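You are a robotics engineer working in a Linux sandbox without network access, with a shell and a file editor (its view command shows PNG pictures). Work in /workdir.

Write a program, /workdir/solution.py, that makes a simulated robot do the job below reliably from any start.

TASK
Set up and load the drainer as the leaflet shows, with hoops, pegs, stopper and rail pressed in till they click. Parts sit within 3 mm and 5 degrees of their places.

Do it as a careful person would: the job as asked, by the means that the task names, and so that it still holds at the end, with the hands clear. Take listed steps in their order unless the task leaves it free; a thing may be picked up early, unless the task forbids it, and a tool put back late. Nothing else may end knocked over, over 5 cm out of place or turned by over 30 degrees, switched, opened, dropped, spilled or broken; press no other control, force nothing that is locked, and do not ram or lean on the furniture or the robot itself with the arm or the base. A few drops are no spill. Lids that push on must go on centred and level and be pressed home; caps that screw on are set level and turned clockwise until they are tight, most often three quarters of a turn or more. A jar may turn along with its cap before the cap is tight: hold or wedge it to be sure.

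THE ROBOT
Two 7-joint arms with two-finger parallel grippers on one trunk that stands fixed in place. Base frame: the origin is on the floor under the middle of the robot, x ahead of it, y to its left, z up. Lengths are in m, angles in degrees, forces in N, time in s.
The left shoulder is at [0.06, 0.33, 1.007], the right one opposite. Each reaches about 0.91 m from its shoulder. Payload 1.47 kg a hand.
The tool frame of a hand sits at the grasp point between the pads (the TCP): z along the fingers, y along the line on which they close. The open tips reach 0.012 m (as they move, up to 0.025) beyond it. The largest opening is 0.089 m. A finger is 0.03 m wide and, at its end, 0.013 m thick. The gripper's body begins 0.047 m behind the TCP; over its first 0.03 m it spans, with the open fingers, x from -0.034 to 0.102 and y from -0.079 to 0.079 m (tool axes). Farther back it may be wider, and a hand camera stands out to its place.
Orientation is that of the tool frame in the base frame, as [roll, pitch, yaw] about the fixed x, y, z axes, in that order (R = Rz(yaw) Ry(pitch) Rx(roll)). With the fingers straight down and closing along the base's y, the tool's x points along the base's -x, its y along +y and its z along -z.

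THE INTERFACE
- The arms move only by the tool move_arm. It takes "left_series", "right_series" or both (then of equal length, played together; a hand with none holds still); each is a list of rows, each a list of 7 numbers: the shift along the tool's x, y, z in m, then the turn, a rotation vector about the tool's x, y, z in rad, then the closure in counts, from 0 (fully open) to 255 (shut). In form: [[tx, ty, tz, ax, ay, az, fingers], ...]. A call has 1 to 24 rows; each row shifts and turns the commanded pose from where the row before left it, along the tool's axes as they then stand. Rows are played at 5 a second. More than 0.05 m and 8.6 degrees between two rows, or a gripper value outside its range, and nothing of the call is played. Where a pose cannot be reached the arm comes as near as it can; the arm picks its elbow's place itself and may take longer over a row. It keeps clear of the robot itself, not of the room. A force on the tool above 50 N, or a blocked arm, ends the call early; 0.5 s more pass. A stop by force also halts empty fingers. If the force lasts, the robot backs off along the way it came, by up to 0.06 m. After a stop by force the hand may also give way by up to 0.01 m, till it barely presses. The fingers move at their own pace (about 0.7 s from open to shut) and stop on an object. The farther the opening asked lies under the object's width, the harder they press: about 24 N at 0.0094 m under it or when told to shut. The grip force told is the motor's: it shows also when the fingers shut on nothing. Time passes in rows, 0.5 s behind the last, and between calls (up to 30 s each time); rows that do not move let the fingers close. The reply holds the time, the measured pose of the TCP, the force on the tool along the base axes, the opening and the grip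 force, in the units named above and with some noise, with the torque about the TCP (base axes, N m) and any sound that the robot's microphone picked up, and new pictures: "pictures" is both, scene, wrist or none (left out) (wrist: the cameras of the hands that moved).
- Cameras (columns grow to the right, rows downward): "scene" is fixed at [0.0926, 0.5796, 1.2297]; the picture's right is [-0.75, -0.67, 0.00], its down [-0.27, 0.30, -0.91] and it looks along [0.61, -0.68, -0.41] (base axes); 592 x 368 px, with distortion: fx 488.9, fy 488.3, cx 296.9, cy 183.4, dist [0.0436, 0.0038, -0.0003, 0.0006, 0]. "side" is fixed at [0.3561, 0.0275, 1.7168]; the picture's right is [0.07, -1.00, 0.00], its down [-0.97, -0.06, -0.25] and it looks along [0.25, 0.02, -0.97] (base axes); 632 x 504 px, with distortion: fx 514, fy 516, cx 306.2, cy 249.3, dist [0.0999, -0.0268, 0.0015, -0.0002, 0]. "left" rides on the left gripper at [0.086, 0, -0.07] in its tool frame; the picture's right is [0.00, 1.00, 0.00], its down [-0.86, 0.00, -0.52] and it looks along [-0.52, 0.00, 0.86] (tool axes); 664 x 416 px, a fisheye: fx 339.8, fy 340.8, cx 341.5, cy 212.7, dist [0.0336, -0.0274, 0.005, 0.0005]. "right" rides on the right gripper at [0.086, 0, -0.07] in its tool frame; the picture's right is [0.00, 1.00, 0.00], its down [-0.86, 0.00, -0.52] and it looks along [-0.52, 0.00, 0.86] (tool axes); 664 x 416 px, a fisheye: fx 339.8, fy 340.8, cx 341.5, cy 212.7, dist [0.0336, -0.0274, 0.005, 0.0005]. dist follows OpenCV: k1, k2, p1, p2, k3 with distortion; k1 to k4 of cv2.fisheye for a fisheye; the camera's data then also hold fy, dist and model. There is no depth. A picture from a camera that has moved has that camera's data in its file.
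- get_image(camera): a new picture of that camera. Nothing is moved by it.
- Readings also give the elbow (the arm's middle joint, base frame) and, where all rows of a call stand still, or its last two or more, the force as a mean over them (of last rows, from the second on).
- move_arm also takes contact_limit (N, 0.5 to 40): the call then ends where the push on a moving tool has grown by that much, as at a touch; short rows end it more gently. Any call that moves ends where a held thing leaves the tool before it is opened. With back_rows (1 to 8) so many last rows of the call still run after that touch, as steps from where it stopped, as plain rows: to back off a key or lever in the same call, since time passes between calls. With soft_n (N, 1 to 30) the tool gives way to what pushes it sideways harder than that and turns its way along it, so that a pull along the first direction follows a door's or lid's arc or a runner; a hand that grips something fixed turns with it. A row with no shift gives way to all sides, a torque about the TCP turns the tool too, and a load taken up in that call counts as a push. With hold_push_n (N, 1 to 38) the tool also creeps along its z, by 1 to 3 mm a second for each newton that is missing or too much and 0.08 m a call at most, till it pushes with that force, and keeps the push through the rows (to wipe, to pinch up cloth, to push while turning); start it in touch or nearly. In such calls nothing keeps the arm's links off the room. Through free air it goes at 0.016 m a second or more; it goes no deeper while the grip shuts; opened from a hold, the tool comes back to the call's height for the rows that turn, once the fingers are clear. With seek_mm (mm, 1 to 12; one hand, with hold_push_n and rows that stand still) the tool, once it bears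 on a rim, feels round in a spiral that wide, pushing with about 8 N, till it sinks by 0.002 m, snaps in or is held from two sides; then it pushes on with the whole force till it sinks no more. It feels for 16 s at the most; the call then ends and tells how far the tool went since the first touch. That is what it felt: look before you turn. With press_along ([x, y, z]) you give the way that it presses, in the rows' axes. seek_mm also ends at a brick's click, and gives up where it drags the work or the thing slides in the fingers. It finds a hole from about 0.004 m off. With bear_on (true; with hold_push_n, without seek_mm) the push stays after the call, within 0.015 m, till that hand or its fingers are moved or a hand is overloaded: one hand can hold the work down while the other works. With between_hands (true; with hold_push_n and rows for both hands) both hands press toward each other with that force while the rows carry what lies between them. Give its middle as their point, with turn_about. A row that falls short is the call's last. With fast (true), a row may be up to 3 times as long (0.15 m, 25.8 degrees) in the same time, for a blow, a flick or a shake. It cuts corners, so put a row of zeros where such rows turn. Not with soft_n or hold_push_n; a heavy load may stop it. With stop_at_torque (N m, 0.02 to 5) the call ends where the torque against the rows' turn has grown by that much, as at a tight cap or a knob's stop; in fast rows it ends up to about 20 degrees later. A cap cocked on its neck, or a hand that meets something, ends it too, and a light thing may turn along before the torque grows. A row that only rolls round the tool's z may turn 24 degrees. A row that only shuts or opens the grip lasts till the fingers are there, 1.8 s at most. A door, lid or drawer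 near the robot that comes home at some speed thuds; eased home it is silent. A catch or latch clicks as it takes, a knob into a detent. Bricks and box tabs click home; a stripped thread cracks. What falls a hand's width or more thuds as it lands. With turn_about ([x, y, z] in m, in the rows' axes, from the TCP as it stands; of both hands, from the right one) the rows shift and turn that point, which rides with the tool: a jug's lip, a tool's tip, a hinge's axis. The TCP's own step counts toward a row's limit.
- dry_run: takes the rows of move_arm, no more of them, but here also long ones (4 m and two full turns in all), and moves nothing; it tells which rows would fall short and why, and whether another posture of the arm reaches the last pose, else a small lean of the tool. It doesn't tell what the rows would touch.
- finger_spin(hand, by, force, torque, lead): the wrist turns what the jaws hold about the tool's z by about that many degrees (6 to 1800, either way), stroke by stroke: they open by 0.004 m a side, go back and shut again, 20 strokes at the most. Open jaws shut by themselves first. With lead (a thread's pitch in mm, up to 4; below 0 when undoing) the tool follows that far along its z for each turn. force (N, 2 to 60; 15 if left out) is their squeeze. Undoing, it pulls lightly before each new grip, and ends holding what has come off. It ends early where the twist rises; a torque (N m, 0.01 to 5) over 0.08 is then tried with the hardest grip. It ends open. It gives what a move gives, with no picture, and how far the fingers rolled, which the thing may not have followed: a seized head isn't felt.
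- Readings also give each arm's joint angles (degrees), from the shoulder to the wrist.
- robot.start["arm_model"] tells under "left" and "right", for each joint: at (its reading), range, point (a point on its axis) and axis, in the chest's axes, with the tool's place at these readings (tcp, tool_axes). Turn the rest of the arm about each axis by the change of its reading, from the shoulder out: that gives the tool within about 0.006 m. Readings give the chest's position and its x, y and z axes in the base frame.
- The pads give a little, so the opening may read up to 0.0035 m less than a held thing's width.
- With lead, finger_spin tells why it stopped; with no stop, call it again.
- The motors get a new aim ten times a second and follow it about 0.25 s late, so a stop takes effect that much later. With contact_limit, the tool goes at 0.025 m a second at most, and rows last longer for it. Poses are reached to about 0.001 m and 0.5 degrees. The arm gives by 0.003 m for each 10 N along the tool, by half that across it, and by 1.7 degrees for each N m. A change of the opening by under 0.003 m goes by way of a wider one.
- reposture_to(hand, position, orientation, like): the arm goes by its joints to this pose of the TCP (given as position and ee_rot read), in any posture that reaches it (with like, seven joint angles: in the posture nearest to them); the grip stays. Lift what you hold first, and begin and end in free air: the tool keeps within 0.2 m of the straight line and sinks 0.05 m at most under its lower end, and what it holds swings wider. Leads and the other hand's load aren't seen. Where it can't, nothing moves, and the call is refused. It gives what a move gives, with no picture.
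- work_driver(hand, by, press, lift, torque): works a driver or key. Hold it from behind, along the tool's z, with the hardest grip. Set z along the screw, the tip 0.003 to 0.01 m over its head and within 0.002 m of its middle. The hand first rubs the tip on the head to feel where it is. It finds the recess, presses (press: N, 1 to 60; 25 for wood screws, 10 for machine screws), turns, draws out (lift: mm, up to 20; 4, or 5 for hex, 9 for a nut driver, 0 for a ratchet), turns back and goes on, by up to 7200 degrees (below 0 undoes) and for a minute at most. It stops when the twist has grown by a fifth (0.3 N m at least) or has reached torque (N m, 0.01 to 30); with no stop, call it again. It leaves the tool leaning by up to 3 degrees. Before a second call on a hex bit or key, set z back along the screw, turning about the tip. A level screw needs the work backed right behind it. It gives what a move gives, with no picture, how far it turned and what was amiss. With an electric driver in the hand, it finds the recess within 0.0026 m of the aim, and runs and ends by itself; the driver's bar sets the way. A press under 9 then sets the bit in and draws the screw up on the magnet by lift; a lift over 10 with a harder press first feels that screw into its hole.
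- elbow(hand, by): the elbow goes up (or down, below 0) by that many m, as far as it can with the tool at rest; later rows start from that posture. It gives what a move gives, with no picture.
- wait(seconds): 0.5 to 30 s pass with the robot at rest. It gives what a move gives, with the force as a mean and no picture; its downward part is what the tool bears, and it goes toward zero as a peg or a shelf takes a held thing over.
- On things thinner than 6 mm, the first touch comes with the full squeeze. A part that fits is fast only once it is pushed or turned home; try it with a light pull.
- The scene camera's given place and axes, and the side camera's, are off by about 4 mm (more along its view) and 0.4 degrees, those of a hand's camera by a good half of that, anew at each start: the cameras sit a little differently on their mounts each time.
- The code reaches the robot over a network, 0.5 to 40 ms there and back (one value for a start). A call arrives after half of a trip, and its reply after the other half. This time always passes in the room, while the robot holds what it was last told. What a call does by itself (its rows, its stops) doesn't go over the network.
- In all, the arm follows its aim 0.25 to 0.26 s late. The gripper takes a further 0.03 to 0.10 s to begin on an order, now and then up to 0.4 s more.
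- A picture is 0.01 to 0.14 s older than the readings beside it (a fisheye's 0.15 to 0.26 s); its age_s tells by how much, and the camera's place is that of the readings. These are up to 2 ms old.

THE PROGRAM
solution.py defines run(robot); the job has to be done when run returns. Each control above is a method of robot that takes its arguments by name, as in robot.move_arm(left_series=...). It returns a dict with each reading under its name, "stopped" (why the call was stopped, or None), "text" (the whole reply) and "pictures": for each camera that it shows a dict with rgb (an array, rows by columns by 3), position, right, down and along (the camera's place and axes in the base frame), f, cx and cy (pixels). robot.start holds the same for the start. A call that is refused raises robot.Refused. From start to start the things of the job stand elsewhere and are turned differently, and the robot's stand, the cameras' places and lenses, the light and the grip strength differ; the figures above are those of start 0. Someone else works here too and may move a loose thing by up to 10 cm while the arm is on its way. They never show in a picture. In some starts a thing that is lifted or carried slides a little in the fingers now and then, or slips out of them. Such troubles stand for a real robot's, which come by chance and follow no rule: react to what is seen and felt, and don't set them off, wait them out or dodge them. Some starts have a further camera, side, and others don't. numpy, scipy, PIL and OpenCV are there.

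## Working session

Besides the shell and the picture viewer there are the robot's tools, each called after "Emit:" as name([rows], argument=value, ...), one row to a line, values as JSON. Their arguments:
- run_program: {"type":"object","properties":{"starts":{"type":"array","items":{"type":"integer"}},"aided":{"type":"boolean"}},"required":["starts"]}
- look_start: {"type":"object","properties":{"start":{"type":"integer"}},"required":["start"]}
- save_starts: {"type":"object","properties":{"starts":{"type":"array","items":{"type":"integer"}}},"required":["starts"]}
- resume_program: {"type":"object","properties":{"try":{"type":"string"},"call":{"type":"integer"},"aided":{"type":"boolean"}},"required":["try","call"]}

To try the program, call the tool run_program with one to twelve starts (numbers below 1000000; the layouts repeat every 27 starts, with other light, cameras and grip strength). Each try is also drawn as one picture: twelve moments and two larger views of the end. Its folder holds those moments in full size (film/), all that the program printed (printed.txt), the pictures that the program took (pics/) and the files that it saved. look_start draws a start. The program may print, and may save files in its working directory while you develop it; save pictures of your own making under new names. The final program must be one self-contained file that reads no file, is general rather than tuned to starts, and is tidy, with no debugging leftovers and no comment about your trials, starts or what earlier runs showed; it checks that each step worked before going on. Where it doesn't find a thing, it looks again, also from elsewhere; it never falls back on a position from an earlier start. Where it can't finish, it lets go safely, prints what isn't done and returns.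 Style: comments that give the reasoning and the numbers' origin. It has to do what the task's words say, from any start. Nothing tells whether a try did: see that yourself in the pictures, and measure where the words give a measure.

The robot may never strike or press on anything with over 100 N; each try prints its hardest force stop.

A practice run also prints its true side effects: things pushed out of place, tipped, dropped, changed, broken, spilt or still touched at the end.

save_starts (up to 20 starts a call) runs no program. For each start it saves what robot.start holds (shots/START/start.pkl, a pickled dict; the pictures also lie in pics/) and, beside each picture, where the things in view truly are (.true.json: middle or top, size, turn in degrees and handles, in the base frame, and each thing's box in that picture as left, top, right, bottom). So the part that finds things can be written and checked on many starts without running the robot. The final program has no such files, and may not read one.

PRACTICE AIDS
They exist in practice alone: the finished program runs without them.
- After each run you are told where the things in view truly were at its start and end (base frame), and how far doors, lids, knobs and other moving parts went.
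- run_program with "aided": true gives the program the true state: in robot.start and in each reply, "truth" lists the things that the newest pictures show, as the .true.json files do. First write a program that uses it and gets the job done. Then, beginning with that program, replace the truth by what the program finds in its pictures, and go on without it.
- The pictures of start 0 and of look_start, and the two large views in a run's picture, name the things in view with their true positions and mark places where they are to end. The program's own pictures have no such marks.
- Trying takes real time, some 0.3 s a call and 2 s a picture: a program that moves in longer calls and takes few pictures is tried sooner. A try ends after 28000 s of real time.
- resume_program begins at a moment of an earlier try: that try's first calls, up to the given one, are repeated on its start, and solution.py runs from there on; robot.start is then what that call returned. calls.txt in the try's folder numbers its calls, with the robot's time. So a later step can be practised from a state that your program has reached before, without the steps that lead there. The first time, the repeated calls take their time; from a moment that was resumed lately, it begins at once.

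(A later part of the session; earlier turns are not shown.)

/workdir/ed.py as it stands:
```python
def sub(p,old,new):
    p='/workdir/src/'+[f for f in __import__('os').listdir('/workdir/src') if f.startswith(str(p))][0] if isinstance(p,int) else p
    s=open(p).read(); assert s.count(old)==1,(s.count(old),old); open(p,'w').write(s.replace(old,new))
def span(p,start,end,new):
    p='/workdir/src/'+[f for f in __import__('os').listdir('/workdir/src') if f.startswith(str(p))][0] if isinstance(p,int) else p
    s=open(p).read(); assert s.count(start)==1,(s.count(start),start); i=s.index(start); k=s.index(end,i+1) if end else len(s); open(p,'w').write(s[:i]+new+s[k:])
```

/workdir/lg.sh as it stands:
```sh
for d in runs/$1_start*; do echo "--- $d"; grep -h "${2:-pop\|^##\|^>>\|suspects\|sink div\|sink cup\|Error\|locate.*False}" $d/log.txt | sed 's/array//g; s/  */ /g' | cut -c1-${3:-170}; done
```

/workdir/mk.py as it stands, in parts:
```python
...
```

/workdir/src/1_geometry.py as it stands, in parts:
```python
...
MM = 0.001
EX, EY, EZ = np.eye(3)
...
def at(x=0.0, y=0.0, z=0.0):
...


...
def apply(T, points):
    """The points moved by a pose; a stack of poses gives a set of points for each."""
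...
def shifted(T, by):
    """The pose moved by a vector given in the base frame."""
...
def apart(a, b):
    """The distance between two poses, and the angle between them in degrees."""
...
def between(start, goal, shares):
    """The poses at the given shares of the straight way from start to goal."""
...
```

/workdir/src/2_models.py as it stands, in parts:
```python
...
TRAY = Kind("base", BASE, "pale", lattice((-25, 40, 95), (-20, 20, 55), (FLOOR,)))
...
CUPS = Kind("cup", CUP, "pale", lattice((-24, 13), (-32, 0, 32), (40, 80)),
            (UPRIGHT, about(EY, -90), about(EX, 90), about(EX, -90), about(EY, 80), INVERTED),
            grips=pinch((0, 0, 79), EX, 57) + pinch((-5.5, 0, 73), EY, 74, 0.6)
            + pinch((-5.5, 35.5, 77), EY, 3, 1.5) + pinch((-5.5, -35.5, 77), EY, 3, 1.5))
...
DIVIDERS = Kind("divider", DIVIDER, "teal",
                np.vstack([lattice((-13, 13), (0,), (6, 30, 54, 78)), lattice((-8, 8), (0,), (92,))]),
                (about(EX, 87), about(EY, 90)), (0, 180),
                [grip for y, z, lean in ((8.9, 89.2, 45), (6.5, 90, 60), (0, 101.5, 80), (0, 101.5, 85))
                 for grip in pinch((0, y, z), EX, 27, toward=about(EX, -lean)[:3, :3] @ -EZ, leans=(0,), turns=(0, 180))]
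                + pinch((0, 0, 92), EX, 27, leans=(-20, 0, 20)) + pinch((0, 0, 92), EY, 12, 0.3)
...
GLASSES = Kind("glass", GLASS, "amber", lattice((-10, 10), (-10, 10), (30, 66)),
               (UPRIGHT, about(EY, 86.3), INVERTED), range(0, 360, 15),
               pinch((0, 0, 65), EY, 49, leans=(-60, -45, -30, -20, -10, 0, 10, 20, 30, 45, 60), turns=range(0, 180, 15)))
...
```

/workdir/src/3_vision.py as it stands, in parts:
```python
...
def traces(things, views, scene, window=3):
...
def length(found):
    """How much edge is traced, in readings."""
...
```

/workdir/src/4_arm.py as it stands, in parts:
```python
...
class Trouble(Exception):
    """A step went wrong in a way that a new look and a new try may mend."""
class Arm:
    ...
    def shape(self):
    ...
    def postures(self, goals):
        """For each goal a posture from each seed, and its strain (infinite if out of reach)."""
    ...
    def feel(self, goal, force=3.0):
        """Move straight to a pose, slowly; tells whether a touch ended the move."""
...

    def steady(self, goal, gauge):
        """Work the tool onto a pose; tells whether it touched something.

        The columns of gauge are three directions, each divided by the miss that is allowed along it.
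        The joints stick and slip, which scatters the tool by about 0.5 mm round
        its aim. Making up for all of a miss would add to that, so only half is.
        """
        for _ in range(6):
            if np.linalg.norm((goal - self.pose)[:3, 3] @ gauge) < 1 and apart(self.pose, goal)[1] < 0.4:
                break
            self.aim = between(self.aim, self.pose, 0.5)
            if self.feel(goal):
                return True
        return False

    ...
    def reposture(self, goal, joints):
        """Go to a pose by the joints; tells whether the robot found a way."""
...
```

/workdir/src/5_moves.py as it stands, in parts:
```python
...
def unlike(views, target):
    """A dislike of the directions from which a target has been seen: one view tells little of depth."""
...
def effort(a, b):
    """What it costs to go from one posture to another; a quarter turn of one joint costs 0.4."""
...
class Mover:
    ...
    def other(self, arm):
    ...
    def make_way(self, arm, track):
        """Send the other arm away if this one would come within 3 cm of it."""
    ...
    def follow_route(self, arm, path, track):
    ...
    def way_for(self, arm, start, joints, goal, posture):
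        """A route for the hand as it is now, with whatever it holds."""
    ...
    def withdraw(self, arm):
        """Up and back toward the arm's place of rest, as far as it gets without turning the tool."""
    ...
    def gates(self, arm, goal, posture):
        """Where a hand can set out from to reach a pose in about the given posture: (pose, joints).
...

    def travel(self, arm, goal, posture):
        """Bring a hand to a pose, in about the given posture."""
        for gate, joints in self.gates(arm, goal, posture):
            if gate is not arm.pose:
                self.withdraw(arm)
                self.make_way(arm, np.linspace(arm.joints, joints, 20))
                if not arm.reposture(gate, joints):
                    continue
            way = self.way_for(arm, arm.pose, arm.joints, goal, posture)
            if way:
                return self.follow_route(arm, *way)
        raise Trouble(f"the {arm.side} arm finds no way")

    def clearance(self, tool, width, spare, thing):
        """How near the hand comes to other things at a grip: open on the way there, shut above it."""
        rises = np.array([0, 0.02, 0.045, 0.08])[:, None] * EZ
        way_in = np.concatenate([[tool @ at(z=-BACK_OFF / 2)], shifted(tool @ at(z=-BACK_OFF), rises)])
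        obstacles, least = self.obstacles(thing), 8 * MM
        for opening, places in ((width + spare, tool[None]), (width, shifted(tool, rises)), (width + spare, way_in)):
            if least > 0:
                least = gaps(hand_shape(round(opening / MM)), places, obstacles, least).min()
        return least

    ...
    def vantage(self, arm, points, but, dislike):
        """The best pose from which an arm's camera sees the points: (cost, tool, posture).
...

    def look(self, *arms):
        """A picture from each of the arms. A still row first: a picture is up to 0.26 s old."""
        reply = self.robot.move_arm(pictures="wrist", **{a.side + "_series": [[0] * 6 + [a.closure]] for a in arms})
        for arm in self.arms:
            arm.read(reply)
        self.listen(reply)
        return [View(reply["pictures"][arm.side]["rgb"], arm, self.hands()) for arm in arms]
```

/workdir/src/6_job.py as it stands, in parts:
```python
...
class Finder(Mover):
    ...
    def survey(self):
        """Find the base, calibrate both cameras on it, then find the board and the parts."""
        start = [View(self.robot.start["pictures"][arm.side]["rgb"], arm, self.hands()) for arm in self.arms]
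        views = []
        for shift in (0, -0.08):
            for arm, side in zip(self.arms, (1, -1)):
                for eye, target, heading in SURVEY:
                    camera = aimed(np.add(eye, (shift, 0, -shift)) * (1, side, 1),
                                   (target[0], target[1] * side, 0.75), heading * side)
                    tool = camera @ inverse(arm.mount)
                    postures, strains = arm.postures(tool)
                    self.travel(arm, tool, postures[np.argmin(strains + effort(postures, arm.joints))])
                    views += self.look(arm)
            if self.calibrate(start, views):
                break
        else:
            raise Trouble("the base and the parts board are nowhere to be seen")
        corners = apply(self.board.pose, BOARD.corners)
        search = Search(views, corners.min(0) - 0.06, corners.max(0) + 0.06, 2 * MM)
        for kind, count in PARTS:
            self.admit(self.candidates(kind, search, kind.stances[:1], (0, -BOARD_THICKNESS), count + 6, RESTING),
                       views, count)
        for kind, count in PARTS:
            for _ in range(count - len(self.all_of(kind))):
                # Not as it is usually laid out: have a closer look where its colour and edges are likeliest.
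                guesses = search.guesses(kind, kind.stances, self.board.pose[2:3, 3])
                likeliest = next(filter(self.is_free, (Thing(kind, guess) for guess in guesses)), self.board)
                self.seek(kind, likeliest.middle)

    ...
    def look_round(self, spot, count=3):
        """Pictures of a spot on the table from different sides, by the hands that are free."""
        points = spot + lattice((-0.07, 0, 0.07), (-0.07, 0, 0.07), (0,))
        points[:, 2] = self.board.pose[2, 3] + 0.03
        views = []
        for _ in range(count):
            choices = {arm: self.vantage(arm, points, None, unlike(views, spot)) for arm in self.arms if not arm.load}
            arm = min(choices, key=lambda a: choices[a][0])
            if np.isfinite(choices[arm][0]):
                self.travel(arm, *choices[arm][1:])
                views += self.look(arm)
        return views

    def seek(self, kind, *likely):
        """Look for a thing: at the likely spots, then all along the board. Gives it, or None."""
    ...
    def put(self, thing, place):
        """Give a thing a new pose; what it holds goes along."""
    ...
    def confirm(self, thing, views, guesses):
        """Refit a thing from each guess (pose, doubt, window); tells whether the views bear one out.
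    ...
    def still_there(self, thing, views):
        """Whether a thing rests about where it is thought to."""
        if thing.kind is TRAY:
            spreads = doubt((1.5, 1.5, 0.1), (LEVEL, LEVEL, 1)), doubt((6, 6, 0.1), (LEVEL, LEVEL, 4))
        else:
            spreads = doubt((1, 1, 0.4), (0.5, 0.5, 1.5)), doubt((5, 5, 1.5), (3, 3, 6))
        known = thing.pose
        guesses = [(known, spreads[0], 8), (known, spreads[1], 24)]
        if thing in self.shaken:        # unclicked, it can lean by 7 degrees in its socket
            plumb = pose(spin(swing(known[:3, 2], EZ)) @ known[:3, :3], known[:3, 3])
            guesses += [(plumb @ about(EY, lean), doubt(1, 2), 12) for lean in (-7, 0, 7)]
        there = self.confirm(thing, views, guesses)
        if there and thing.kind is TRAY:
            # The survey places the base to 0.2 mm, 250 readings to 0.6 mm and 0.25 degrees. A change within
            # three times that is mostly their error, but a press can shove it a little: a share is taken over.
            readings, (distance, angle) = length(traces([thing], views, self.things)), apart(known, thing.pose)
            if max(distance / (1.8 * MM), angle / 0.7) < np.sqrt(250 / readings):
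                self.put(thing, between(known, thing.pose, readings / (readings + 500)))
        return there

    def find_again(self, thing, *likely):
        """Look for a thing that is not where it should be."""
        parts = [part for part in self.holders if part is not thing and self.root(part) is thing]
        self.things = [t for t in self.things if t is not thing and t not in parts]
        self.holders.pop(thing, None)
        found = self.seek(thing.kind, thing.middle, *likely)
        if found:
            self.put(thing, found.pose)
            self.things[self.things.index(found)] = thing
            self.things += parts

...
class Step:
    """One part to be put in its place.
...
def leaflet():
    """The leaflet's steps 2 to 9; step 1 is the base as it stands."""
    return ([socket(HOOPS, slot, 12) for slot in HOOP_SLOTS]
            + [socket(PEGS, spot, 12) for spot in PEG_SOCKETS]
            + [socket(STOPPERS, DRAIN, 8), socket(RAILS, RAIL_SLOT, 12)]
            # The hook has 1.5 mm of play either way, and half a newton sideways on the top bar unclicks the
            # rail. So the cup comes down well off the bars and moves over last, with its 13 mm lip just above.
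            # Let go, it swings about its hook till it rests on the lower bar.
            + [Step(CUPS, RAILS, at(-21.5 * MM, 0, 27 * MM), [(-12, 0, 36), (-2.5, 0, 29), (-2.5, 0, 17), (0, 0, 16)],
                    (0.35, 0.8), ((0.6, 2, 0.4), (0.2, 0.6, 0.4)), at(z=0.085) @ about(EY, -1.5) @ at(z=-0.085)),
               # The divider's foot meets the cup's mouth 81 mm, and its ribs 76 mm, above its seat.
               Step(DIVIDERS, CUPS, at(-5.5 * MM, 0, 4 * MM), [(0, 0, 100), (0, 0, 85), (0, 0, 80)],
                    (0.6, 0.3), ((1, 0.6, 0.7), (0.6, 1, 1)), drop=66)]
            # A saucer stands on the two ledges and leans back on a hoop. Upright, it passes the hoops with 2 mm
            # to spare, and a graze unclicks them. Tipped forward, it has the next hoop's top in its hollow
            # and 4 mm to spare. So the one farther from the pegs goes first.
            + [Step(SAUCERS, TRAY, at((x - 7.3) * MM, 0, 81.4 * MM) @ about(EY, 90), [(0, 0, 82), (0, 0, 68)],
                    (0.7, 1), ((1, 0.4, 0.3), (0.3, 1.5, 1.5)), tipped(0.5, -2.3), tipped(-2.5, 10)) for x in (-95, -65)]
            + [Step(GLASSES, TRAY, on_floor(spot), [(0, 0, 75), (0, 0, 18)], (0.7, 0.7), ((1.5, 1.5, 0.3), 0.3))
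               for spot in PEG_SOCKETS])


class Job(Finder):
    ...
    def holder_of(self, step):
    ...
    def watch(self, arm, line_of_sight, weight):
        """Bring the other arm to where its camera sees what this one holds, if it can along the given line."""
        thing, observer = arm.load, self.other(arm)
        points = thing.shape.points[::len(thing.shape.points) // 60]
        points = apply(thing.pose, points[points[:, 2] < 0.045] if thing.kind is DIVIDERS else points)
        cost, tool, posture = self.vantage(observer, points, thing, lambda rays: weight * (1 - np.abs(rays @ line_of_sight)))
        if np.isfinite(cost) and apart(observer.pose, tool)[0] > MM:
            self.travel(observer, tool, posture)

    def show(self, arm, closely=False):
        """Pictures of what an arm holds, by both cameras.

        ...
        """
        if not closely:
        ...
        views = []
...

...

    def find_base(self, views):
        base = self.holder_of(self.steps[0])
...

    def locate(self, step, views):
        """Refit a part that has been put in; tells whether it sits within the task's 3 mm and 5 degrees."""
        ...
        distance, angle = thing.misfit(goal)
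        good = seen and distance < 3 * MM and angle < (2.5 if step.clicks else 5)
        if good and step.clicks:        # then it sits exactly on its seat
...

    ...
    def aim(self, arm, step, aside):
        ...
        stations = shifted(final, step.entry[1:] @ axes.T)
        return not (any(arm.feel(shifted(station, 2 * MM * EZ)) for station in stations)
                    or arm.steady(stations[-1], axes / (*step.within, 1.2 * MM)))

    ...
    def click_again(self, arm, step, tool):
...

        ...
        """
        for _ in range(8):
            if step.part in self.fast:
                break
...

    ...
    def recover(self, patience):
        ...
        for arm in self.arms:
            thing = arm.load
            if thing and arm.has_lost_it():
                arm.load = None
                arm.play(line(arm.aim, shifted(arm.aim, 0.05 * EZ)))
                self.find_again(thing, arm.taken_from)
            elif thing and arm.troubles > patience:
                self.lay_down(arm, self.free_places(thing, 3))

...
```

```bash
cd /workdir; cat > e4.py <<'E'
from ed import *
# --- base
span(6,'''        there = self.confirm(thing, views, guesses)
        if there and thing.kind is TRAY:''','''    def find_again(''','''        return self.confirm(thing, views, guesses)

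''')
span(6,'''    def find_base(self, views):''','''    def locate(''','''    def find_base(self, views, sure=False):
        """Keep track of the base, which a press may shove a little.

        The survey places it to 0.2 mm, 250 readings only to 0.6 mm and 0.25 degrees. So a small
        change is taken over in part, and a large one only after two more pictures.
        """
        base = self.holder_of(self.steps[0])
        known, there = base.pose, self.still_there(base, views)
        readings, (distance, angle) = length(traces([base], views, self.things)), apart(known, base.pose)
        if there and distance < 1.5 * MM and angle < 0.6:
            self.put(base, between(known, base.pose, readings / (readings + 500)))
        elif not sure:
            self.put(base, known)
            self.find_base(views + self.look_round(base.middle, 2), sure=True)
        elif not there:
            self.find_again(base)
            raise Trouble("the base is not where it had been")

''')
# --- looking
span(5,'''    def travel(self, arm, goal, posture):''','''    def clearance(''','''    def get_to(self, arm, goal, posture):
        """Bring a hand to a pose, in about the given posture; tells whether there was a way."""
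        for gate, joints in self.gates(arm, goal, posture):
            if gate is not arm.pose:
                self.withdraw(arm)
                self.make_way(arm, np.linspace(arm.joints, joints, 20))
                if not arm.reposture(gate, joints):
                    continue
            way = self.way_for(arm, arm.pose, arm.joints, goal, posture)
            if way:
                self.follow_route(arm, *way)
                return True
        return False

    def travel(self, arm, goal, posture):
        if not self.get_to(arm, goal, posture):
            raise Trouble(f"the {arm.side} arm finds no way")

''')
sub(5,'''    def look(self, *arms):''','''    def face(self, arms, points, but, dislike):
        """Bring the best placed of the arms to its vantage; gives that arm, or None."""
        for _ in range(2):      # the robot may leave the elbow elsewhere than it was asked to
            (cost, tool, posture), arm = min(((self.vantage(arm, points, but, dislike), arm) for arm in arms),
                                             key=lambda choice: choice[0][0])
            if np.isfinite(cost) and (apart(arm.pose, tool)[0] < MM or self.get_to(arm, tool, posture)):
                return arm
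        return None

    def look(self, *arms):''')
span(6,'''            choices = {arm: self.vantage(arm, points, None''','''        return views

    def seek''','''            arm = self.face([arm for arm in self.arms if not arm.load], points, None, unlike(views, spot))
            views += self.look(arm) if arm else []
''')
span(6,'''        thing, observer = arm.load, self.other(arm)''','''    def show(''','''        thing = arm.load
        points = thing.shape.points[::len(thing.shape.points) // 60]
        points = apply(thing.pose, points[points[:, 2] < 0.045] if thing.kind is DIVIDERS else points)
        self.face([self.other(arm)], points, thing, lambda rays: weight * (1 - np.abs(rays @ line_of_sight)))

''')
sub(6,'''                    self.travel(arm, tool, postures[np.argmin(strains + effort(postures, arm.joints))])
                    views += self.look(arm)''','''                    if self.get_to(arm, tool, postures[np.argmin(strains + effort(postures, arm.joints))]):
                        views += self.look(arm)''')
# --- steady at the foot
sub(4,'''    def steady(self, goal, gauge):
        """Work the tool onto a pose; tells whether it touched something.

        The columns of gauge are three directions, each divided by the miss that is allowed along it.
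''','''    def steady(self, goal, gauge, point=np.zeros(3)):
        """Work the tool onto a pose; tells whether it touched something.

        The columns of gauge are three directions, each divided by the miss that
        is allowed along it at the point (in the tool frame).
''')
sub(4,'''        for _ in range(6):
            if np.linalg.norm((goal - self.pose)[:3, 3] @ gauge) < 1 and apart(self.pose, goal)[1] < 0.4:''','''        for _ in range(8):
            if np.linalg.norm(apply(goal - self.pose, point) @ gauge) < 1 and apart(self.pose, goal)[1] < 0.5:''')
sub(6,'''        return not (any(arm.feel(shifted(station, 2 * MM * EZ)) for station in stations)
                    or arm.steady(stations[-1], axes / (*step.within, 1.2 * MM)))''','''        nose = apply(arm.hold, np.array([0, 0, 72 * MM * (step.kind is CUPS)]))    # its foot, or the lip of the cup's hook
        return not (any(arm.feel(shifted(station, 2 * MM * EZ)) for station in stations)
                    or arm.steady(stations[-1], axes / (*step.within, 1.2 * MM), nose))''')
sub(6,'''               # The divider's foot meets the cup's mouth 81 mm, and its ribs 76 mm, above its seat.
               Step(DIVIDERS, CUPS, at(-5.5 * MM, 0, 4 * MM), [(0, 0, 100), (0, 0, 85), (0, 0, 80)],''','''               # The divider's foot meets the hook 84 mm, the cup's mouth 81 mm and its ribs 76 mm above its seat.
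               # It keeps toward the hook, for a touch on the other side adds to the pull of the cup's weight.
               Step(DIVIDERS, CUPS, at(-5.5 * MM, 0, 4 * MM), [(0, 0, 100), (0.3, 0, 85.5)],''')
sub(6,'''        good = seen and distance < 3 * MM and angle < (2.5 if step.clicks else 5)''','''        # Nothing centres a glass, so it must keep the limit by the error of this measurement too.
        good = seen and distance < (2.2 if step.kind is GLASSES else 3) * MM and angle < (2.5 if step.clicks else 5)''')
E
python3 e4.py; python3 mk.py; cat simall.txt | tail -n +11
```

```text
13 done 13 t 583 rep 10 cpu 119 arms 0.004 hooL0.1 hooR1.0 hooR0.8 pegR0.2 pegR0.1 stoR1.0 raiR0.0 cupR2.0 divR2.4 sauR0.2 sauR0.3 glaR0.2 glaR0.4
14 done 13 t 552 rep 12 cpu 72 arms -0.029 hooL0.1 hooL0.6 hooL0.7 pegL0.2 pegL0.1 stoR1.0 raiR0.1 cupR1.9 divR2.6 sauL0.1 sauL0.2 glaL0.7 glaL0.4
15 done 13 t 562 rep 12 cpu 131 arms 0.022 hooL0.1 hooL0.7 hooL0.7 pegL0.2 pegL0.1 stoR1.2 raiR0.0 cupR1.4 divR7.0 sauL0.1 sauL0.2 glaL1.3 glaL0.5
16 done 13 t 545 rep 8 cpu 75 arms -0.013 hooL0.1 hooL0.7 hooL0.9 pegL0.2 pegL0.1 stoR1.2 raiR0.0 cupR0.4 divL3.2 sauL0.2 sauL0.2 glaR1.7 glaR0.5
17 done 13 t 569 rep 12 cpu 65 arms -0.017 hooL0.1 hooL0.7 hooL0.7 pegL0.2 pegL0.1 stoR0.6 raiR0.0 cupR2.0 divL2.0 sauL0.1 sauL0.2 glaL1.2 glaL0.4
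18 done 13 t 527 rep 11 cpu 63 arms -0.006 hooL0.1 hooL0.7 hooL0.7 pegL0.2 pegL0.1 stoR1.0 raiR0.1 cupR0.7 divR4.5 sauL0.1 sauL0.2 glaL1.2 glaL0.4
19 done 13 t 549 rep 8 cpu 66 arms 0.025 hooL0.1 hooL0.7 hooL0.9 pegL0.2 pegL0.1 stoR0.7 raiR0.0 cupR3.0 divR2.8 sauL0.2 sauL0.2 glaR1.7 glaR0.5
20 done 13 t 561 rep 7 cpu 70 arms -0.021 hooL0.1 hooL0.7 hooL0.9 pegL0.2 pegL0.1 stoR0.6 raiR0.0 cupR0.4 divR5.3 sauL0.2 sauL0.2 glaR1.7 glaR0.5
21 done 13 t 526 rep 5 cpu 72 arms 0.002 hooL0.1 hooL0.7 hooL0.9 pegL0.2 pegL0.1 stoR0.6 raiR0.0 cupR0.6 divR4.8 sauL0.2 sauL0.2 glaR1.7 glaR0.5
22 done 13 t 557 rep 7 cpu 89 arms 0.004 hooL0.1 hooL0.7 hooL0.9 pegL0.2 pegL0.1 stoR1.0 raiR0.0 cupR0.8 divL2.3 sauL0.2 sauL0.2 glaR1.7 glaR0.5
23 done 13 t 562 rep 11 cpu 51 arms 0.012 hooL0.1 hooR1.0 hooR0.8 pegR0.2 pegR0.1 stoR3.8 raiR0.0 cupR1.0 divR2.4 sauR0.2 sauR0.3 glaR0.2 glaR0.4
24 done 13 t 542 rep 7 cpu 70 arms 0.026 hooL0.1 hooL0.7 hooL0.9 pegL0.2 pegL0.1 stoR0.6 raiR0.0 cupR0.5 divR4.9 sauL0.2 sauL0.2 glaR1.7 glaR0.5
25 done 13 t 618 rep 11 cpu 161 arms -0.030 hooL0.1 hooL0.7 hooL0.9 pegL0.2 pegL0.1 stoR0.5 raiR0.0 cupR1.3 divR2.4 sauL0.2 sauL0.2 glaR1.7 glaR0.5
26 done 13 t 540 rep 6 cpu 63 arms -0.003 hooL0.1 hooL0.7 hooL0.9 pegL0.2 pegL0.1 stoR0.7 raiR0.0 cupR0.4 divR2.6 sauL0.2 sauL0.2 glaR1.7 glaR0.5
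```

Emit:
run_program(starts=[67,60,62,58,69,77], aided=true)

```text
start 67: the program ran to its end; ended at 942 s after 422 calls; force stops 0; side effects: none; picture: runs/041_start67/film.png
truly, at the start (base frame, m): drainer base middle [0.701, -0.105, 0.767], turned -90.0 degrees; hooked cutlery cup middle [0.69, -0.387, 0.796], turned 85.0 degrees; cup divider middle [0.524, -0.412, 0.754], turned 106.0 degrees; saucer middle [0.716, 0.091, 0.813], turned -90.0 degrees; saucer middle [0.716, 0.156, 0.813], turned -90.0 degrees; amber tea glass middle [0.571, 0.085, 0.788], turned -90.0 degrees; amber tea glass middle [0.571, 0.175, 0.788], turned -90.0 degrees; saucer hoop middle [0.561, 0.005, 0.791], turned -90.0 degrees; saucer hoop middle [0.561, -0.04, 0.791], turned -90.0 degrees; saucer hoop middle [0.561, -0.085, 0.791], turned -90.0 degrees; orange peg middle [0.561, -0.135, 0.781], turned -90.0 degrees; orange peg middle [0.561, -0.18, 0.781], turned -90.0 degrees; black drain stopper middle [0.551, -0.318, 0.764], turned -32.0 degrees; steel rail middle [0.711, -0.29, 0.812], turned -90.0 degrees; brown parts board middle [0.656, -0.105, 0.778], turned -90.0 degrees
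truly, at the end (base frame, m): drainer base middle [0.701, -0.105, 0.767], turned -90.0 degrees; hooked cutlery cup middle [0.716, -0.201, 0.831], turned -90.0 degrees; cup divider middle [0.716, -0.194, 0.841], turned 90.0 degrees; saucer middle [0.701, -0.008, 0.833], turned -172.0 degrees; saucer middle [0.701, -0.038, 0.833], turned -176.0 degrees; amber tea glass middle [0.665, -0.113, 0.796], turned -106.0 degrees; amber tea glass middle [0.736, -0.113, 0.796], turned -105.0 degrees; saucer hoop middle [0.701, -0.025, 0.799], turned -90.0 degrees; saucer hoop middle [0.701, -0.055, 0.799], turned -89.0 degrees; saucer hoop middle [0.701, 0.005, 0.799], turned -90.0 degrees; orange peg middle [0.736, -0.113, 0.789], turned -91.0 degrees; orange peg middle [0.666, -0.113, 0.789], turned -90.0 degrees; black drain stopper middle [0.649, -0.18, 0.772], turned -38.0 degrees; steel rail middle [0.716, -0.222, 0.82], turned -90.0 degrees; red checked tea towel middle [0.69, 0.388, 0.759]
stopper: the fingers did not close well on the stopper
stopper: the stopper was not where it had been
cup: the cup has left the right hand
divider: a part has come unclicked
The drainer is set up and loaded.

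start 60: the program ran to its end; ended at 889 s after 356 calls; force stops 0; side effects: none; picture: runs/041_start60/film.png
truly, at the start (base frame, m): drainer base middle [0.701, -0.005, 0.767], turned -90.0 degrees; hooked cutlery cup middle [0.811, -0.285, 0.793], turned -119.0 degrees; cup divider middle [0.566, -0.32, 0.756], turned -55.0 degrees; saucer middle [0.716, 0.191, 0.813], turned -90.0 degrees; saucer middle [0.716, 0.256, 0.813], turned -90.0 degrees; amber tea glass middle [0.571, 0.185, 0.788], turned -90.0 degrees; amber tea glass middle [0.571, 0.275, 0.788], turned -90.0 degrees; saucer hoop middle [0.561, 0.105, 0.791], turned -90.0 degrees; saucer hoop middle [0.561, 0.06, 0.791], turned -90.0 degrees; saucer hoop middle [0.561, 0.015, 0.791], turned -90.0 degrees; orange peg middle [0.561, -0.035, 0.781], turned -90.0 degrees; orange peg middle [0.561, -0.08, 0.781], turned -90.0 degrees; black drain stopper middle [0.717, -0.296, 0.764], turned -118.0 degrees; steel rail middle [0.711, -0.19, 0.812], turned -90.0 degrees; brown parts board middle [0.656, -0.005, 0.778], turned -90.0 degrees
truly, at the end (base frame, m): drainer base middle [0.701, -0.005, 0.767], turned -90.0 degrees; hooked cutlery cup middle [0.716, -0.101, 0.831], turned -90.0 degrees; cup divider middle [0.716, -0.096, 0.841], turned 89.0 degrees; saucer middle [0.7, 0.092, 0.833], turned -9.0 degrees; saucer middle [0.701, 0.062, 0.833], turned -7.0 degrees; amber tea glass middle [0.736, -0.013, 0.796], turned -119.0 degrees; amber tea glass middle [0.665, -0.013, 0.796], turned -119.0 degrees; saucer hoop middle [0.701, 0.045, 0.799], turned -90.0 degrees; saucer hoop middle [0.701, 0.075, 0.799], turned -90.0 degrees; saucer hoop middle [0.7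, 0.105, 0.799], turned -89.0 degrees; orange peg middle [0.666, -0.013, 0.789], turned -89.0 degrees; orange peg middle [0.736, -0.013, 0.789], turned -59.0 degrees; black drain stopper middle [0.649, -0.08, 0.772], turned -87.0 degrees; steel rail middle [0.716, -0.122, 0.82], turned -90.0 degrees; red checked tea towel middle [0.69, 0.488, 0.759]; yellow dish cloth middle [0.746, -0.464, 0.762]
The drainer is set up and loaded.

start 62: the program ran to its end; ended at 481 s after 238 calls; force stops 0; side effects: none; picture: runs/041_start62/film.png
truly, at the start (base frame, m): drainer base middle [0.701, -0.055, 0.767], turned -90.0 degrees; hooked cutlery cup middle [0.729, -0.294, 0.796], turned 89.0 degrees; cup divider middle [0.751, -0.346, 0.756], turned 91.0 degrees; saucer middle [0.716, 0.141, 0.813], turned -90.0 degrees; saucer middle [0.716, 0.206, 0.813], turned -90.0 degrees; amber tea glass middle [0.571, 0.135, 0.788], turned -90.0 degrees; amber tea glass middle [0.571, 0.225, 0.788], turned -90.0 degrees; saucer hoop middle [0.561, 0.055, 0.791], turned -90.0 degrees; saucer hoop middle [0.561, 0.01, 0.791], turned -90.0 degrees; saucer hoop middle [0.561, -0.035, 0.791], turned -90.0 degrees; orange peg middle [0.561, -0.085, 0.781], turned -90.0 degrees; orange peg middle [0.561, -0.13, 0.781], turned -90.0 degrees; black drain stopper middle [0.586, -0.291, 0.764], turned 119.0 degrees; steel rail middle [0.711, -0.24, 0.812], turned -90.0 degrees; brown parts board middle [0.656, -0.055, 0.778], turned -90.0 degrees
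truly, at the end (base frame, m): drainer base middle [0.701, -0.056, 0.767], turned -90.0 degrees; hooked cutlery cup middle [0.729, -0.293, 0.796], turned 89.0 degrees; cup divider middle [0.751, -0.346, 0.756], turned 91.0 degrees; saucer middle [0.716, 0.141, 0.813], turned -90.0 degrees; saucer middle [0.716, 0.206, 0.813], turned -90.0 degrees; amber tea glass middle [0.571, 0.135, 0.788], turned -90.0 degrees; amber tea glass middle [0.571, 0.225, 0.788], turned -90.0 degrees; saucer hoop middle [0.701, -0.006, 0.799], turned -90.0 degrees; saucer hoop middle [0.702, 0.024, 0.799], turned -91.0 degrees; saucer hoop middle [0.702, 0.054, 0.799], turned -90.0 degrees; orange peg middle [0.736, -0.064, 0.789], turned -90.0 degrees; orange peg middle [0.666, -0.063, 0.789], turned -90.0 degrees; black drain stopper middle [0.586, -0.291, 0.764], turned 119.0 degrees; steel rail middle [0.711, -0.24, 0.812], turned -90.0 degrees; red checked tea towel middle [0.69, 0.438, 0.759]; yellow dish cloth middle [0.746, -0.514, 0.762]
peg: a part has come unclicked
stopper: no grip on the stopper is within reach
stopper: no grip on the stopper is within reach
stopper: no grip on the stopper is within reach
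stopper: no grip on the stopper is within reach
stopper: no grip on the stopper is within reach
stopper: no grip on the stopper is within reach
stopper: no grip on the stopper is within reach
stopper: no grip on the stopper is within reach
Not done: stopper, rail, cup, divider, saucer, saucer, glass, glass

start 58: the program ran to its end; ended at 1379 s after 630 calls; force stops 0; side effects: none; picture: runs/041_start58/film.png
truly, at the start (base frame, m): drainer base middle [0.701, -0.055, 0.767], turned -90.0 degrees; hooked cutlery cup middle [0.68, -0.32, 0.796], turned 119.0 degrees; cup divider middle [0.794, -0.345, 0.756], turned -34.0 degrees; saucer middle [0.716, 0.141, 0.813], turned -90.0 degrees; saucer middle [0.716, 0.206, 0.813], turned -90.0 degrees; amber tea glass middle [0.571, 0.135, 0.788], turned -90.0 degrees; amber tea glass middle [0.571, 0.225, 0.788], turned -90.0 degrees; saucer hoop middle [0.561, 0.055, 0.791], turned -90.0 degrees; saucer hoop middle [0.561, 0.01, 0.791], turned -90.0 degrees; saucer hoop middle [0.561, -0.035, 0.791], turned -90.0 degrees; orange peg middle [0.561, -0.085, 0.781], turned -90.0 degrees; orange peg middle [0.561, -0.13, 0.781], turned -90.0 degrees; black drain stopper middle [0.536, -0.297, 0.764], turned -15.0 degrees; steel rail middle [0.711, -0.24, 0.812], turned -90.0 degrees; brown parts board middle [0.656, -0.055, 0.778], turned -90.0 degrees
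truly, at the end (base frame, m): drainer base middle [0.702, -0.055, 0.767], turned -90.0 degrees; hooked cutlery cup middle [0.717, -0.151, 0.831], turned -90.0 degrees; cup divider middle [0.717, -0.145, 0.841], turned 90.0 degrees; saucer middle [0.701, 0.042, 0.833], turned -4.0 degrees; saucer middle [0.702, 0.012, 0.833], turned -8.0 degrees; amber tea glass middle [0.737, -0.063, 0.796], turned -105.0 degrees; amber tea glass middle [0.667, -0.063, 0.796], turned -121.0 degrees; saucer hoop middle [0.702, -0.005, 0.799], turned -90.0 degrees; saucer hoop middle [0.702, 0.025, 0.799], turned -90.0 degrees; saucer hoop middle [0.702, 0.055, 0.799], turned -90.0 degrees; orange peg middle [0.667, -0.063, 0.789], turned -90.0 degrees; orange peg middle [0.737, -0.063, 0.789], turned -88.0 degrees; black drain stopper middle [0.65, -0.13, 0.772], turned -14.0 degrees; steel rail middle [0.717, -0.172, 0.82], turned -90.0 degrees; red checked tea towel middle [0.69, 0.438, 0.759]; yellow dish cloth middle [0.746, -0.514, 0.762]
rail: the rail does not sit in its place
divider: the divider has unclicked a part
rail: the rail will not click where it stands
rail: the rail has shifted
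cup: a part has come unclicked
divider: a part has come unclicked
The drainer is set up and loaded.

start 69: the program ran to its end; ended at 1239 s after 526 calls; force stops 0; side effects: none; picture: runs/041_start69/film.png
truly, at the start (base frame, m): drainer base middle [0.701, 0.045, 0.767], turned -90.0 degrees; hooked cutlery cup middle [0.76, -0.234, 0.796], turned 34.0 degrees; cup divider middle [0.601, -0.261, 0.756], turned -58.0 degrees; saucer middle [0.716, 0.241, 0.813], turned -90.0 degrees; saucer middle [0.716, 0.306, 0.813], turned -90.0 degrees; amber tea glass middle [0.571, 0.235, 0.788], turned -90.0 degrees; amber tea glass middle [0.571, 0.325, 0.788], turned -90.0 degrees; saucer hoop middle [0.561, 0.155, 0.791], turned -90.0 degrees; saucer hoop middle [0.561, 0.11, 0.791], turned -90.0 degrees; saucer hoop middle [0.561, 0.065, 0.791], turned -90.0 degrees; orange peg middle [0.561, 0.015, 0.781], turned -90.0 degrees; orange peg middle [0.561, -0.03, 0.781], turned -90.0 degrees; black drain stopper middle [0.631, -0.145, 0.764], turned 9.0 degrees; steel rail middle [0.711, -0.14, 0.812], turned -90.0 degrees; brown parts board middle [0.656, 0.045, 0.778], turned -90.0 degrees; red checked tea towel middle [0.69, 0.538, 0.759]
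truly, at the end (base frame, m): drainer base middle [0.701, 0.045, 0.767], turned -90.0 degrees; hooked cutlery cup middle [0.716, -0.051, 0.831], turned -90.0 degrees; cup divider middle [0.716, -0.046, 0.841], turned 90.0 degrees; saucer middle [0.701, 0.142, 0.833], turned -87.0 degrees; saucer middle [0.716, 0.305, 0.813], turned -80.0 degrees; amber tea glass middle [0.571, 0.235, 0.788], turned -90.0 degrees; amber tea glass middle [0.571, 0.325, 0.788], turned -90.0 degrees; saucer hoop middle [0.701, 0.095, 0.799], turned -90.0 degrees; saucer hoop middle [0.701, 0.125, 0.799], turned -90.0 degrees; saucer hoop middle [0.701, 0.155, 0.799], turned -90.0 degrees; orange peg middle [0.666, 0.037, 0.789], turned -90.0 degrees; orange peg middle [0.736, 0.037, 0.789], turned -59.0 degrees; black drain stopper middle [0.649, -0.03, 0.772], turned 8.0 degrees; steel rail middle [0.716, -0.072, 0.82], turned -90.0 degrees; red checked tea towel middle [0.69, 0.538, 0.759]; yellow dish cloth middle [0.746, -0.414, 0.762]
cup: a part has come unclicked
divider: the divider has unclicked a part
divider: the divider has unclicked a part
saucer: the hand met something on its way to the saucer
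saucer: the hand met something on its way to the saucer
saucer: the hand met something on its way to the saucer
saucer: the hand met something on its way to the saucer
saucer: the fingers did not close well on the saucer
saucer: the saucer has shifted
saucer: the fingers did not close well on the saucer
saucer: the fingers did not close well on the saucer
Not done: saucer, glass, glass

start 77: the program ran to its end; ended at 377 s after 150 calls; force stops 0; side effects: none; picture: runs/041_start77/film.png
truly, at the start (base frame, m): drainer base middle [0.701, -0.105, 0.767], turned -90.0 degrees; hooked cutlery cup middle [0.692, -0.38, 0.796], turned 137.0 degrees; cup divider middle [0.558, -0.418, 0.756], turned 102.0 degrees; saucer middle [0.716, 0.091, 0.813], turned -90.0 degrees; saucer middle [0.716, 0.156, 0.813], turned -90.0 degrees; amber tea glass middle [0.571, 0.085, 0.788], turned -90.0 degrees; amber tea glass middle [0.571, 0.175, 0.788], turned -90.0 degrees; saucer hoop middle [0.561, 0.005, 0.791], turned -90.0 degrees; saucer hoop middle [0.561, -0.04, 0.791], turned -90.0 degrees; saucer hoop middle [0.561, -0.085, 0.791], turned -90.0 degrees; orange peg middle [0.561, -0.135, 0.781], turned -90.0 degrees; orange peg middle [0.561, -0.18, 0.781], turned -90.0 degrees; black drain stopper middle [0.808, -0.341, 0.752], turned -45.0 degrees; steel rail middle [0.711, -0.29, 0.812], turned -90.0 degrees; brown parts board middle [0.656, -0.105, 0.778], turned -90.0 degrees
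truly, at the end (base frame, m): drainer base middle [0.701, -0.105, 0.767], turned -90.0 degrees; hooked cutlery cup middle [0.692, -0.38, 0.796], turned 137.0 degrees; cup divider middle [0.558, -0.418, 0.756], turned 102.0 degrees; saucer middle [0.716, 0.091, 0.813], turned -90.0 degrees; saucer middle [0.716, 0.156, 0.813], turned -90.0 degrees; amber tea glass middle [0.571, 0.085, 0.788], turned -90.0 degrees; amber tea glass middle [0.571, 0.175, 0.788], turned -90.0 degrees; saucer hoop middle [0.701, -0.025, 0.799], turned -90.0 degrees; saucer hoop middle [0.701, -0.055, 0.799], turned -90.0 degrees; saucer hoop middle [0.701, 0.005, 0.799], turned -90.0 degrees; orange peg middle [0.736, -0.113, 0.789], turned -91.0 degrees; orange peg middle [0.666, -0.113, 0.789], turned -90.0 degrees; black drain stopper middle [0.808, -0.341, 0.752], turned -45.0 degrees; steel rail middle [0.711, -0.29, 0.812], turned -90.0 degrees; red checked tea towel middle [0.69, 0.388, 0.759]
hoop: the hoop will not go into its place
stopper: no grip on the stopper is within reach
stopper: no grip on the stopper is within reach
stopper: no grip on the stopper is within reach
stopper: no grip on the stopper is within reach
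stopper: no grip on the stopper is within reach
stopper: no grip on the stopper is within reach
stopper: no grip on the stopper is within reach
stopper: no grip on the stopper is within reach
Not done: stopper, rail, cup, divider, saucer, saucer, glass, glass
```

```bash
cd /workdir; sh lg.sh 041 'pop\|^>>\|suspects\|sink div\|sink cup\|Error\|fetch div' 130 | uniq | grep -v "^>> saucer"; awk '/== step 10 /,0' runs/041_start69/log.txt | sed 's/  */ /g' | cut -c1-150 | grep -v "fit base\|admit" | head -24
```

```text
--- runs/041_start58
>> rail: the rail does not sit in its place
 #204 t451 r n2 p[ 660.4 -171.6 893.5] e[-0.4 0.2 -0. ] F[ 0 0 -1] w4.9 heard: pop
 suspects [('rail', ([ 715., -172., 820.]))]
 sink cup [-1. -1.3 1.3]
 fetch divider right cost 8.8 w37+12 z[ 0.07 0.12 -0.99] x[-0.56 -0.82 -0.14]
 fetch divider right cost 2.4 w27+12 z[ 0. 0.67 -0.74] x[0. 0.74 0.67]
 #299 t674 r n1 c2 p[ 692.7 -140.8 968.3] F[ 0 -1 1] w28.0 TOUCH1 heard: pop
 suspects [('rail', ([ 716., -172., 821.]))]
 sink divider [ 0.8 0.4 74.2]
>> divider: the divider has unclicked a part
>> rail: the rail will not click where it stands
>> rail: the rail has shifted
 #453 t939 r n1 c3 p[ 715.1 -149. 875.9] e[ 0.6 1.3 -0.7] F[ 0 0 -1] w57.4 heard: pop
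 suspects [('rail', ([ 717., -172., 821.]))]
 sink cup [-1. 0.3 0.1]
>> cup: a part has come unclicked
 fetch divider right cost 2.4 w27+12 z[ 0.01 0.67 -0.74] x[-0. 0.74 0.67]
 #504 t1059 r n1 c2 p[ 694.1 -141.3 959.5] e[ 0.8 -0.3 -0.4] F[0 0 0] w28.2 heard: pop
 suspects [('rail', ([ 718., -170., 821.]))]
 sink divider [ 0.8 0.9 65.2]
>> divider: a part has come unclicked
>> The drainer is set up and loaded.
--- runs/041_start60
 sink cup [ 0.8 -0.1 1.2]
 fetch divider right cost 2.7 w27+12 z[ 0.1 0.08 -0.99] x[-0.81 -0.57 -0.13]
 sink divider [-0.7 0.9 66.1]
>> The drainer is set up and loaded.
--- runs/041_start62
 #120 t268 r n2 p[730.9 -62.5 820.8] e[-0.7 0.5 -0.1] F[0 0 0] w20.9 heard: pop
>> peg: a part has come unclicked
 #200 t358 r n3 p[733.7 -64.6 833.5] e[0.4 0.7 0.5] F[0 0 0] w13.9 heard: pop
 suspects [('peg', ([737., -63., 802.]))]
>> stopper: no grip on the stopper is within reach
>> Not done: stopper, rail, cup, divider, saucer, saucer, glass, glass
--- runs/041_start67
>> stopper: the fingers did not close well on the stopper
>> stopper: the stopper was not where it had been
>> cup: the cup has left the right hand
 sink cup [-0.5 0.4 1.2]
 fetch divider right cost 7.1 w37+12 z[ 0.06 0.02 -1. ] x[0.96 0.28 0.06]
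 fetch divider right cost 2.5 w27+12 z[-0.03 -0.02 -1. ] x[ 0.87 0.5 -0.03]
 sink divider [ 0.7 -1. 66.6]
 #290 t640 r n2 p[ 694.9 -194.8 961.6] e[-1.1 -0.7 -0.1] F[0 0 0] w34.6 heard: pop
 suspects [('rail', ([ 716., -222., 821.]))]
>> divider: a part has come unclicked
>> The drainer is set up and loaded.
--- runs/041_start69
 sink cup [ 0. -0.3 0.3]
 #263 t687 r n2 p[715.3 -50.2 876.5] e[-0.1 0.2 0.5] F[0 0 0] w64.4 heard: pop
 suspects [('rail', ([717., -72., 821.]))]
>> cup: a part has come unclicked
 fetch divider right cost 6.9 w37+12 z[ 0. 0.01 -1. ] x[-0.85 -0.53 -0.01]
 #311 t793 r n1 c2 p[696.4 -42.3 914.1] F[ 0 0 -1] w37.0 TOUCH1 heard: pop
 suspects [('rail', ([717., -72., 821.]))]
 sink divider [ 0.4 0.6 75.7]
>> divider: the divider has unclicked a part
 fetch divider right cost 2.3 w27+12 z[ 0. 0.67 -0.74] x[-0. 0.74 0.67]
 #379 t940 r n1 c2 p[691.8 -40.1 969.1] F[-1 0 0] w28.3 TOUCH1 heard: pop
 suspects [('rail', ([717., -72., 821.]))]
 sink divider [ 0.1 1.3 75. ]
>> divider: the divider has unclicked a part
 fetch divider right cost 2.3 w27+12 z[ 0. 0.67 -0.74] x[-0. 0.74 0.67]
 sink divider [-0.6 0.7 65.3]
>> Not done: saucer, glass, glass
--- runs/041_start77
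>> hoop: the hoop will not go into its place
>> stopper: no grip on the stopper is within reach
>> Not done: stopper, rail, cup, divider, saucer, saucer, glass, glass
== step 10 saucer call 469 t1132
 fetch saucer left cost 0.9 w5+12 z[ 0.26 -0.31 -0.91] x[0.96 0.01 0.27]
 #470 t1136 l n12 p[692. 308.8 940.8] e[-0.6 -0.2 0.4] F[0 0 0] w12.9 
 #471 t1137 l n2 p[692. 308.8 940.8] e[-0.6 -0.2 0.4] F[1 1 0] w16.8 
 #472 t1138 l n1 p[692. 308.8 940.8] e[-0.6 -0.2 0.4] F[0 0 0] w16.8 
 fit saucer match 0.68 tint 0.32 n[29] moved [ 0.4 0.6 -0.1] 0.8deg err[ 0.7 -10.6 -1.3] tilt 91.4/89 cpu 0.2
 #473 t1140 l n10 c3.0 p[692.1 311.7 895.8] e[-0.8 0.9 0.7] F[ 0 -1 0] w16.8 
 #474 t1142 l n5 c3.0 p[698.3 306.2 877.4] F[ 0 0 -1] w17.2 TOUCH5 
 #475 t1144 l n5 p[691.4 314.9 944.2] e[-0.4 0.8 -1. ] F[0 0 0] w16.8 
>> saucer: the hand met something on its way to the saucer
== step 10 saucer call 475 t1144
 fetch saucer left cost 1.1 w5+12 z[ 0.49 -0.32 -0.81] x[0.86 0.02 0.51]
 #476 t1146 l n7 p[672. 311.9 931.3] e[-0.1 1.4 0.2] F[0 0 0] w16.8 
 #477 t1147 l n1 p[671.9 311.9 931.1] e[-0.2 1.4 -0. ] F[ 0 1 -1] w16.8 
 fit saucer match 0.82 tint 0.26 n[26] moved [0.7 2.6 0.3] 3.2deg err[ 1.5 -7.9 -1. ] tilt 88.2/89 cpu 0.2
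 #478 t1150 l n9 c3.0 p[671.4 307.2 886.5] e[-1. -1.8 -0.4] F[-1 -1 0] w16.8 
 #479 t1151 l n5 c3.0 p[680.3 303.6 873.5] F[0 1 0] w16.8 TOUCH5 
 #480 t1153 l n5 p[668. 310.5 940.7] e[ 0.1 -0.1 1.6] F[ 0 -1 0] w16.8 
>> saucer: the hand met something on its way to the saucer
== step 10 saucer call 480 t1153
 fetch saucer left cost 1.7 w5+12 z[ 0.69 -0.28 -0.67] x[ 0.69 -0.02 0.72]
 #481 t1156 l n10 p[ 420.8 420.7 1052.4] e[0.8 0.7 2.4] F[-1 0 0] w16.8 
 #482 t1160 l reposture_to n0 p[ 540.1 313.6 1050.1] F[ 0 0 -1] w16.8 
 #483 t1163 l n9 p[655. 309.5 916.5] e[ 0.3 0. -1.2] F[0 0 0] w16.8 
```

```bash
cd /workdir; for f in x1 x2 x3 x4 x5 x6 x7; do echo "--$f"; head -c 700 $f.py | head -12 | cut -c1-200; done
```

```text
--x1
def work(job):
    step=job.steps[1]; job.heard='snap'
    arm=job.pick_up(step); cup=arm.load; goal,axes=job.goal_of(step); job.carry(arm,goal[None],axes@step.entry[0])
    lookers=job.watch(arm); job.measure(arm,step,lookers)
    step.release=-0.006
    for aside in (0,0.5,1):
        above=arm.pose
        if job.lower(arm,step,aside*MM): break
        arm.move(line(arm.aim,shifted(arm.aim,0.01*EZ),0.005)); arm.move(line(arm.aim,above,0.01))
    hold=arm.hold; final=goal@inverse(hold); G=axes/(0.35*MM,1*MM,1.5*MM)
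    def feel(tag):
        arm.command(np.zeros((5,6))); r=job.robot.last; s=arm.side
--x2
def work(job):
    def shots(arm,C,L):
      arm.jaws(1)
      for eye,tg in L:
        eye,tg=C+np.array(eye)*MM,C+np.array(tg)*MM
        cams=np.concatenate([aimed(eye[None],tg,np.arange(0,360,15))@about(EX,a) for a in (0,-12,-22)])
        tools=cams@inverse(arm.mount); P,S=arm.postures(tools); cost=S+effort(P,arm.joints)
        ok=gaps(arm.shape,tools,job.obstacles(),0.025)>=0.0225
        cost[~ok]=np.inf
        for i in np.argsort(cost.min(1))[:4]:
            if not np.isfinite(cost[i].min()): log('none'); break
            try: job.travel(arm,tools[i],P[i,np.argmin(cost[i])])
--x3
def truth_of(job,*names):
    return [(t['name'][-5:],np.round(np.array(t['centre'])*1e3).astype(int).tolist(),t.get('tilt')) for t in (job.robot.truth or []) if t['name'] in names]
def FT(job,arm,axes,n=4):
    arm.command(np.zeros((n,6))); r=job.robot.last; s=arm.side
    return 'F%s T%s'%((np.array(r[s+'_contact_force'])@axes).round(1),(np.array(r[s+'_torque'])@axes).round(2))
def work(job):
    step=job.steps[0]; rail=job.all_of(RAILS)[0]
    seat,axes=job.goal_of(step)
    def tool_at(lean,off=7): return seat@at(6*MM,0,15.7*MM)@about(EY,lean)@DOWN@at(x=off*MM,z=-tip_reach(0))
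    tool=tool_at(25)
    arm=job.arms[1]; job.park(job.arms[0])
    P,S=arm.postures(tool); log('strain',S,'gap'
--x4
def truth_of(job,*names):
    return [(t['name'][-5:],np.round(np.array(t['centre'])*1e3).astype(int).tolist(),t.get('tilt')) for t in (job.robot.truth or []) if t['name'] in names]
def FT(job,arm,axes,n=4):
    arm.command(np.zeros((n,6))); r=job.robot.last; s=arm.side
    return 'F%s T%s'%((np.array(r[s+'_contact_force'])@axes).round(1),(np.array(r[s+'_torque'])@axes).round(2))
def left_pick(job,step):
    L,R=job.arms; thing=job.all_of(step.kind)[0]; goal,axes=job.goal_of(step)
    for k in range(4):
        job.arms=[L]; job.other=lambda a:R if a is L else L
        grip=job.plan(thing,goal@step.kind.twins,axes@step.entry[0]); job.arms=[L,R]
        try:
            if grip and grip.cost
--x5
def work(job):
    R=job.arms[1]; goal=at(0.715,-0.12,0.95)@about(EY,-10)@DOWN
    P,S=R.postures(goal); R.reposture(goal,P[np.argmin(S)]); R.aim=goal
    def go(d,n=1,**o):
        R.play(line(R.aim,shifted(R.aim,np.array(d)*MM),np.linalg.norm(d)*MM/(n-0.5)+1e-9),**o)
        return np.r_[(R.pose-goal)[:3,3]*1e3,np.degrees(spin_of(R.pose@inverse(goal)))]
    def show(tag,L):
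        L=np.array(L); log('##',tag)
        for i,a in enumerate('xyz'): log('## ',a,' '.join('%.1f'%v for v in L[:,i]))
    show('still',[go((0,0,0)) for _ in range(8)])
    show('y+0.15',[go((0,0.15,0)) for _ in range(24)])
    show('y-0.15',[go((0,-0.15,0)) for _ in range(24)])
--x6
def truth_of(job,*names):
    return [(t['name'][-5:],np.round(np.array(t['centre'])*1e3).astype(int).tolist(),t.get('tilt')) for t in (job.robot.truth or []) if t['name'] in names]
def FT(job,arm,axes,n=4):
    arm.command(np.zeros((n,6))); r=job.robot.last; s=arm.side
    return 'F%s T%s'%((np.array(r[s+'_contact_force'])@axes).round(1),(np.array(r[s+'_torque'])@axes).round(2))
def left_pick(job,step):
    L,R=job.arms; thing=job.all_of(step.kind)[0]; goal,axes=job.goal_of(step)
    for k in range(4):
        job.arms=[L]; job.other=lambda a:R if a is L else L
        grip=job.plan(thing,goal@step.kind.twins,axes@step.entry[0]); job.arms=[L,R]
        try:
            if grip and grip.cost
--x7
def truth_of(job,*names):
    return [(t['name'][-5:],np.round(np.array(t['centre'])*1e3).astype(int).tolist(),t.get('tilt')) for t in (job.robot.truth or []) if t['name'] in names]
def upto(job,k):
    for _ in range(12):
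        step=job.next_step()
        if step is None or job.steps.index(step)>=k: return
        try: job.recover(1); job.do(step)
        except Trouble as e:
            log('>>',e)
            for a in job.arms: a.troubles+=1
def saucer(job):
    upto(job,3); arm=None
```

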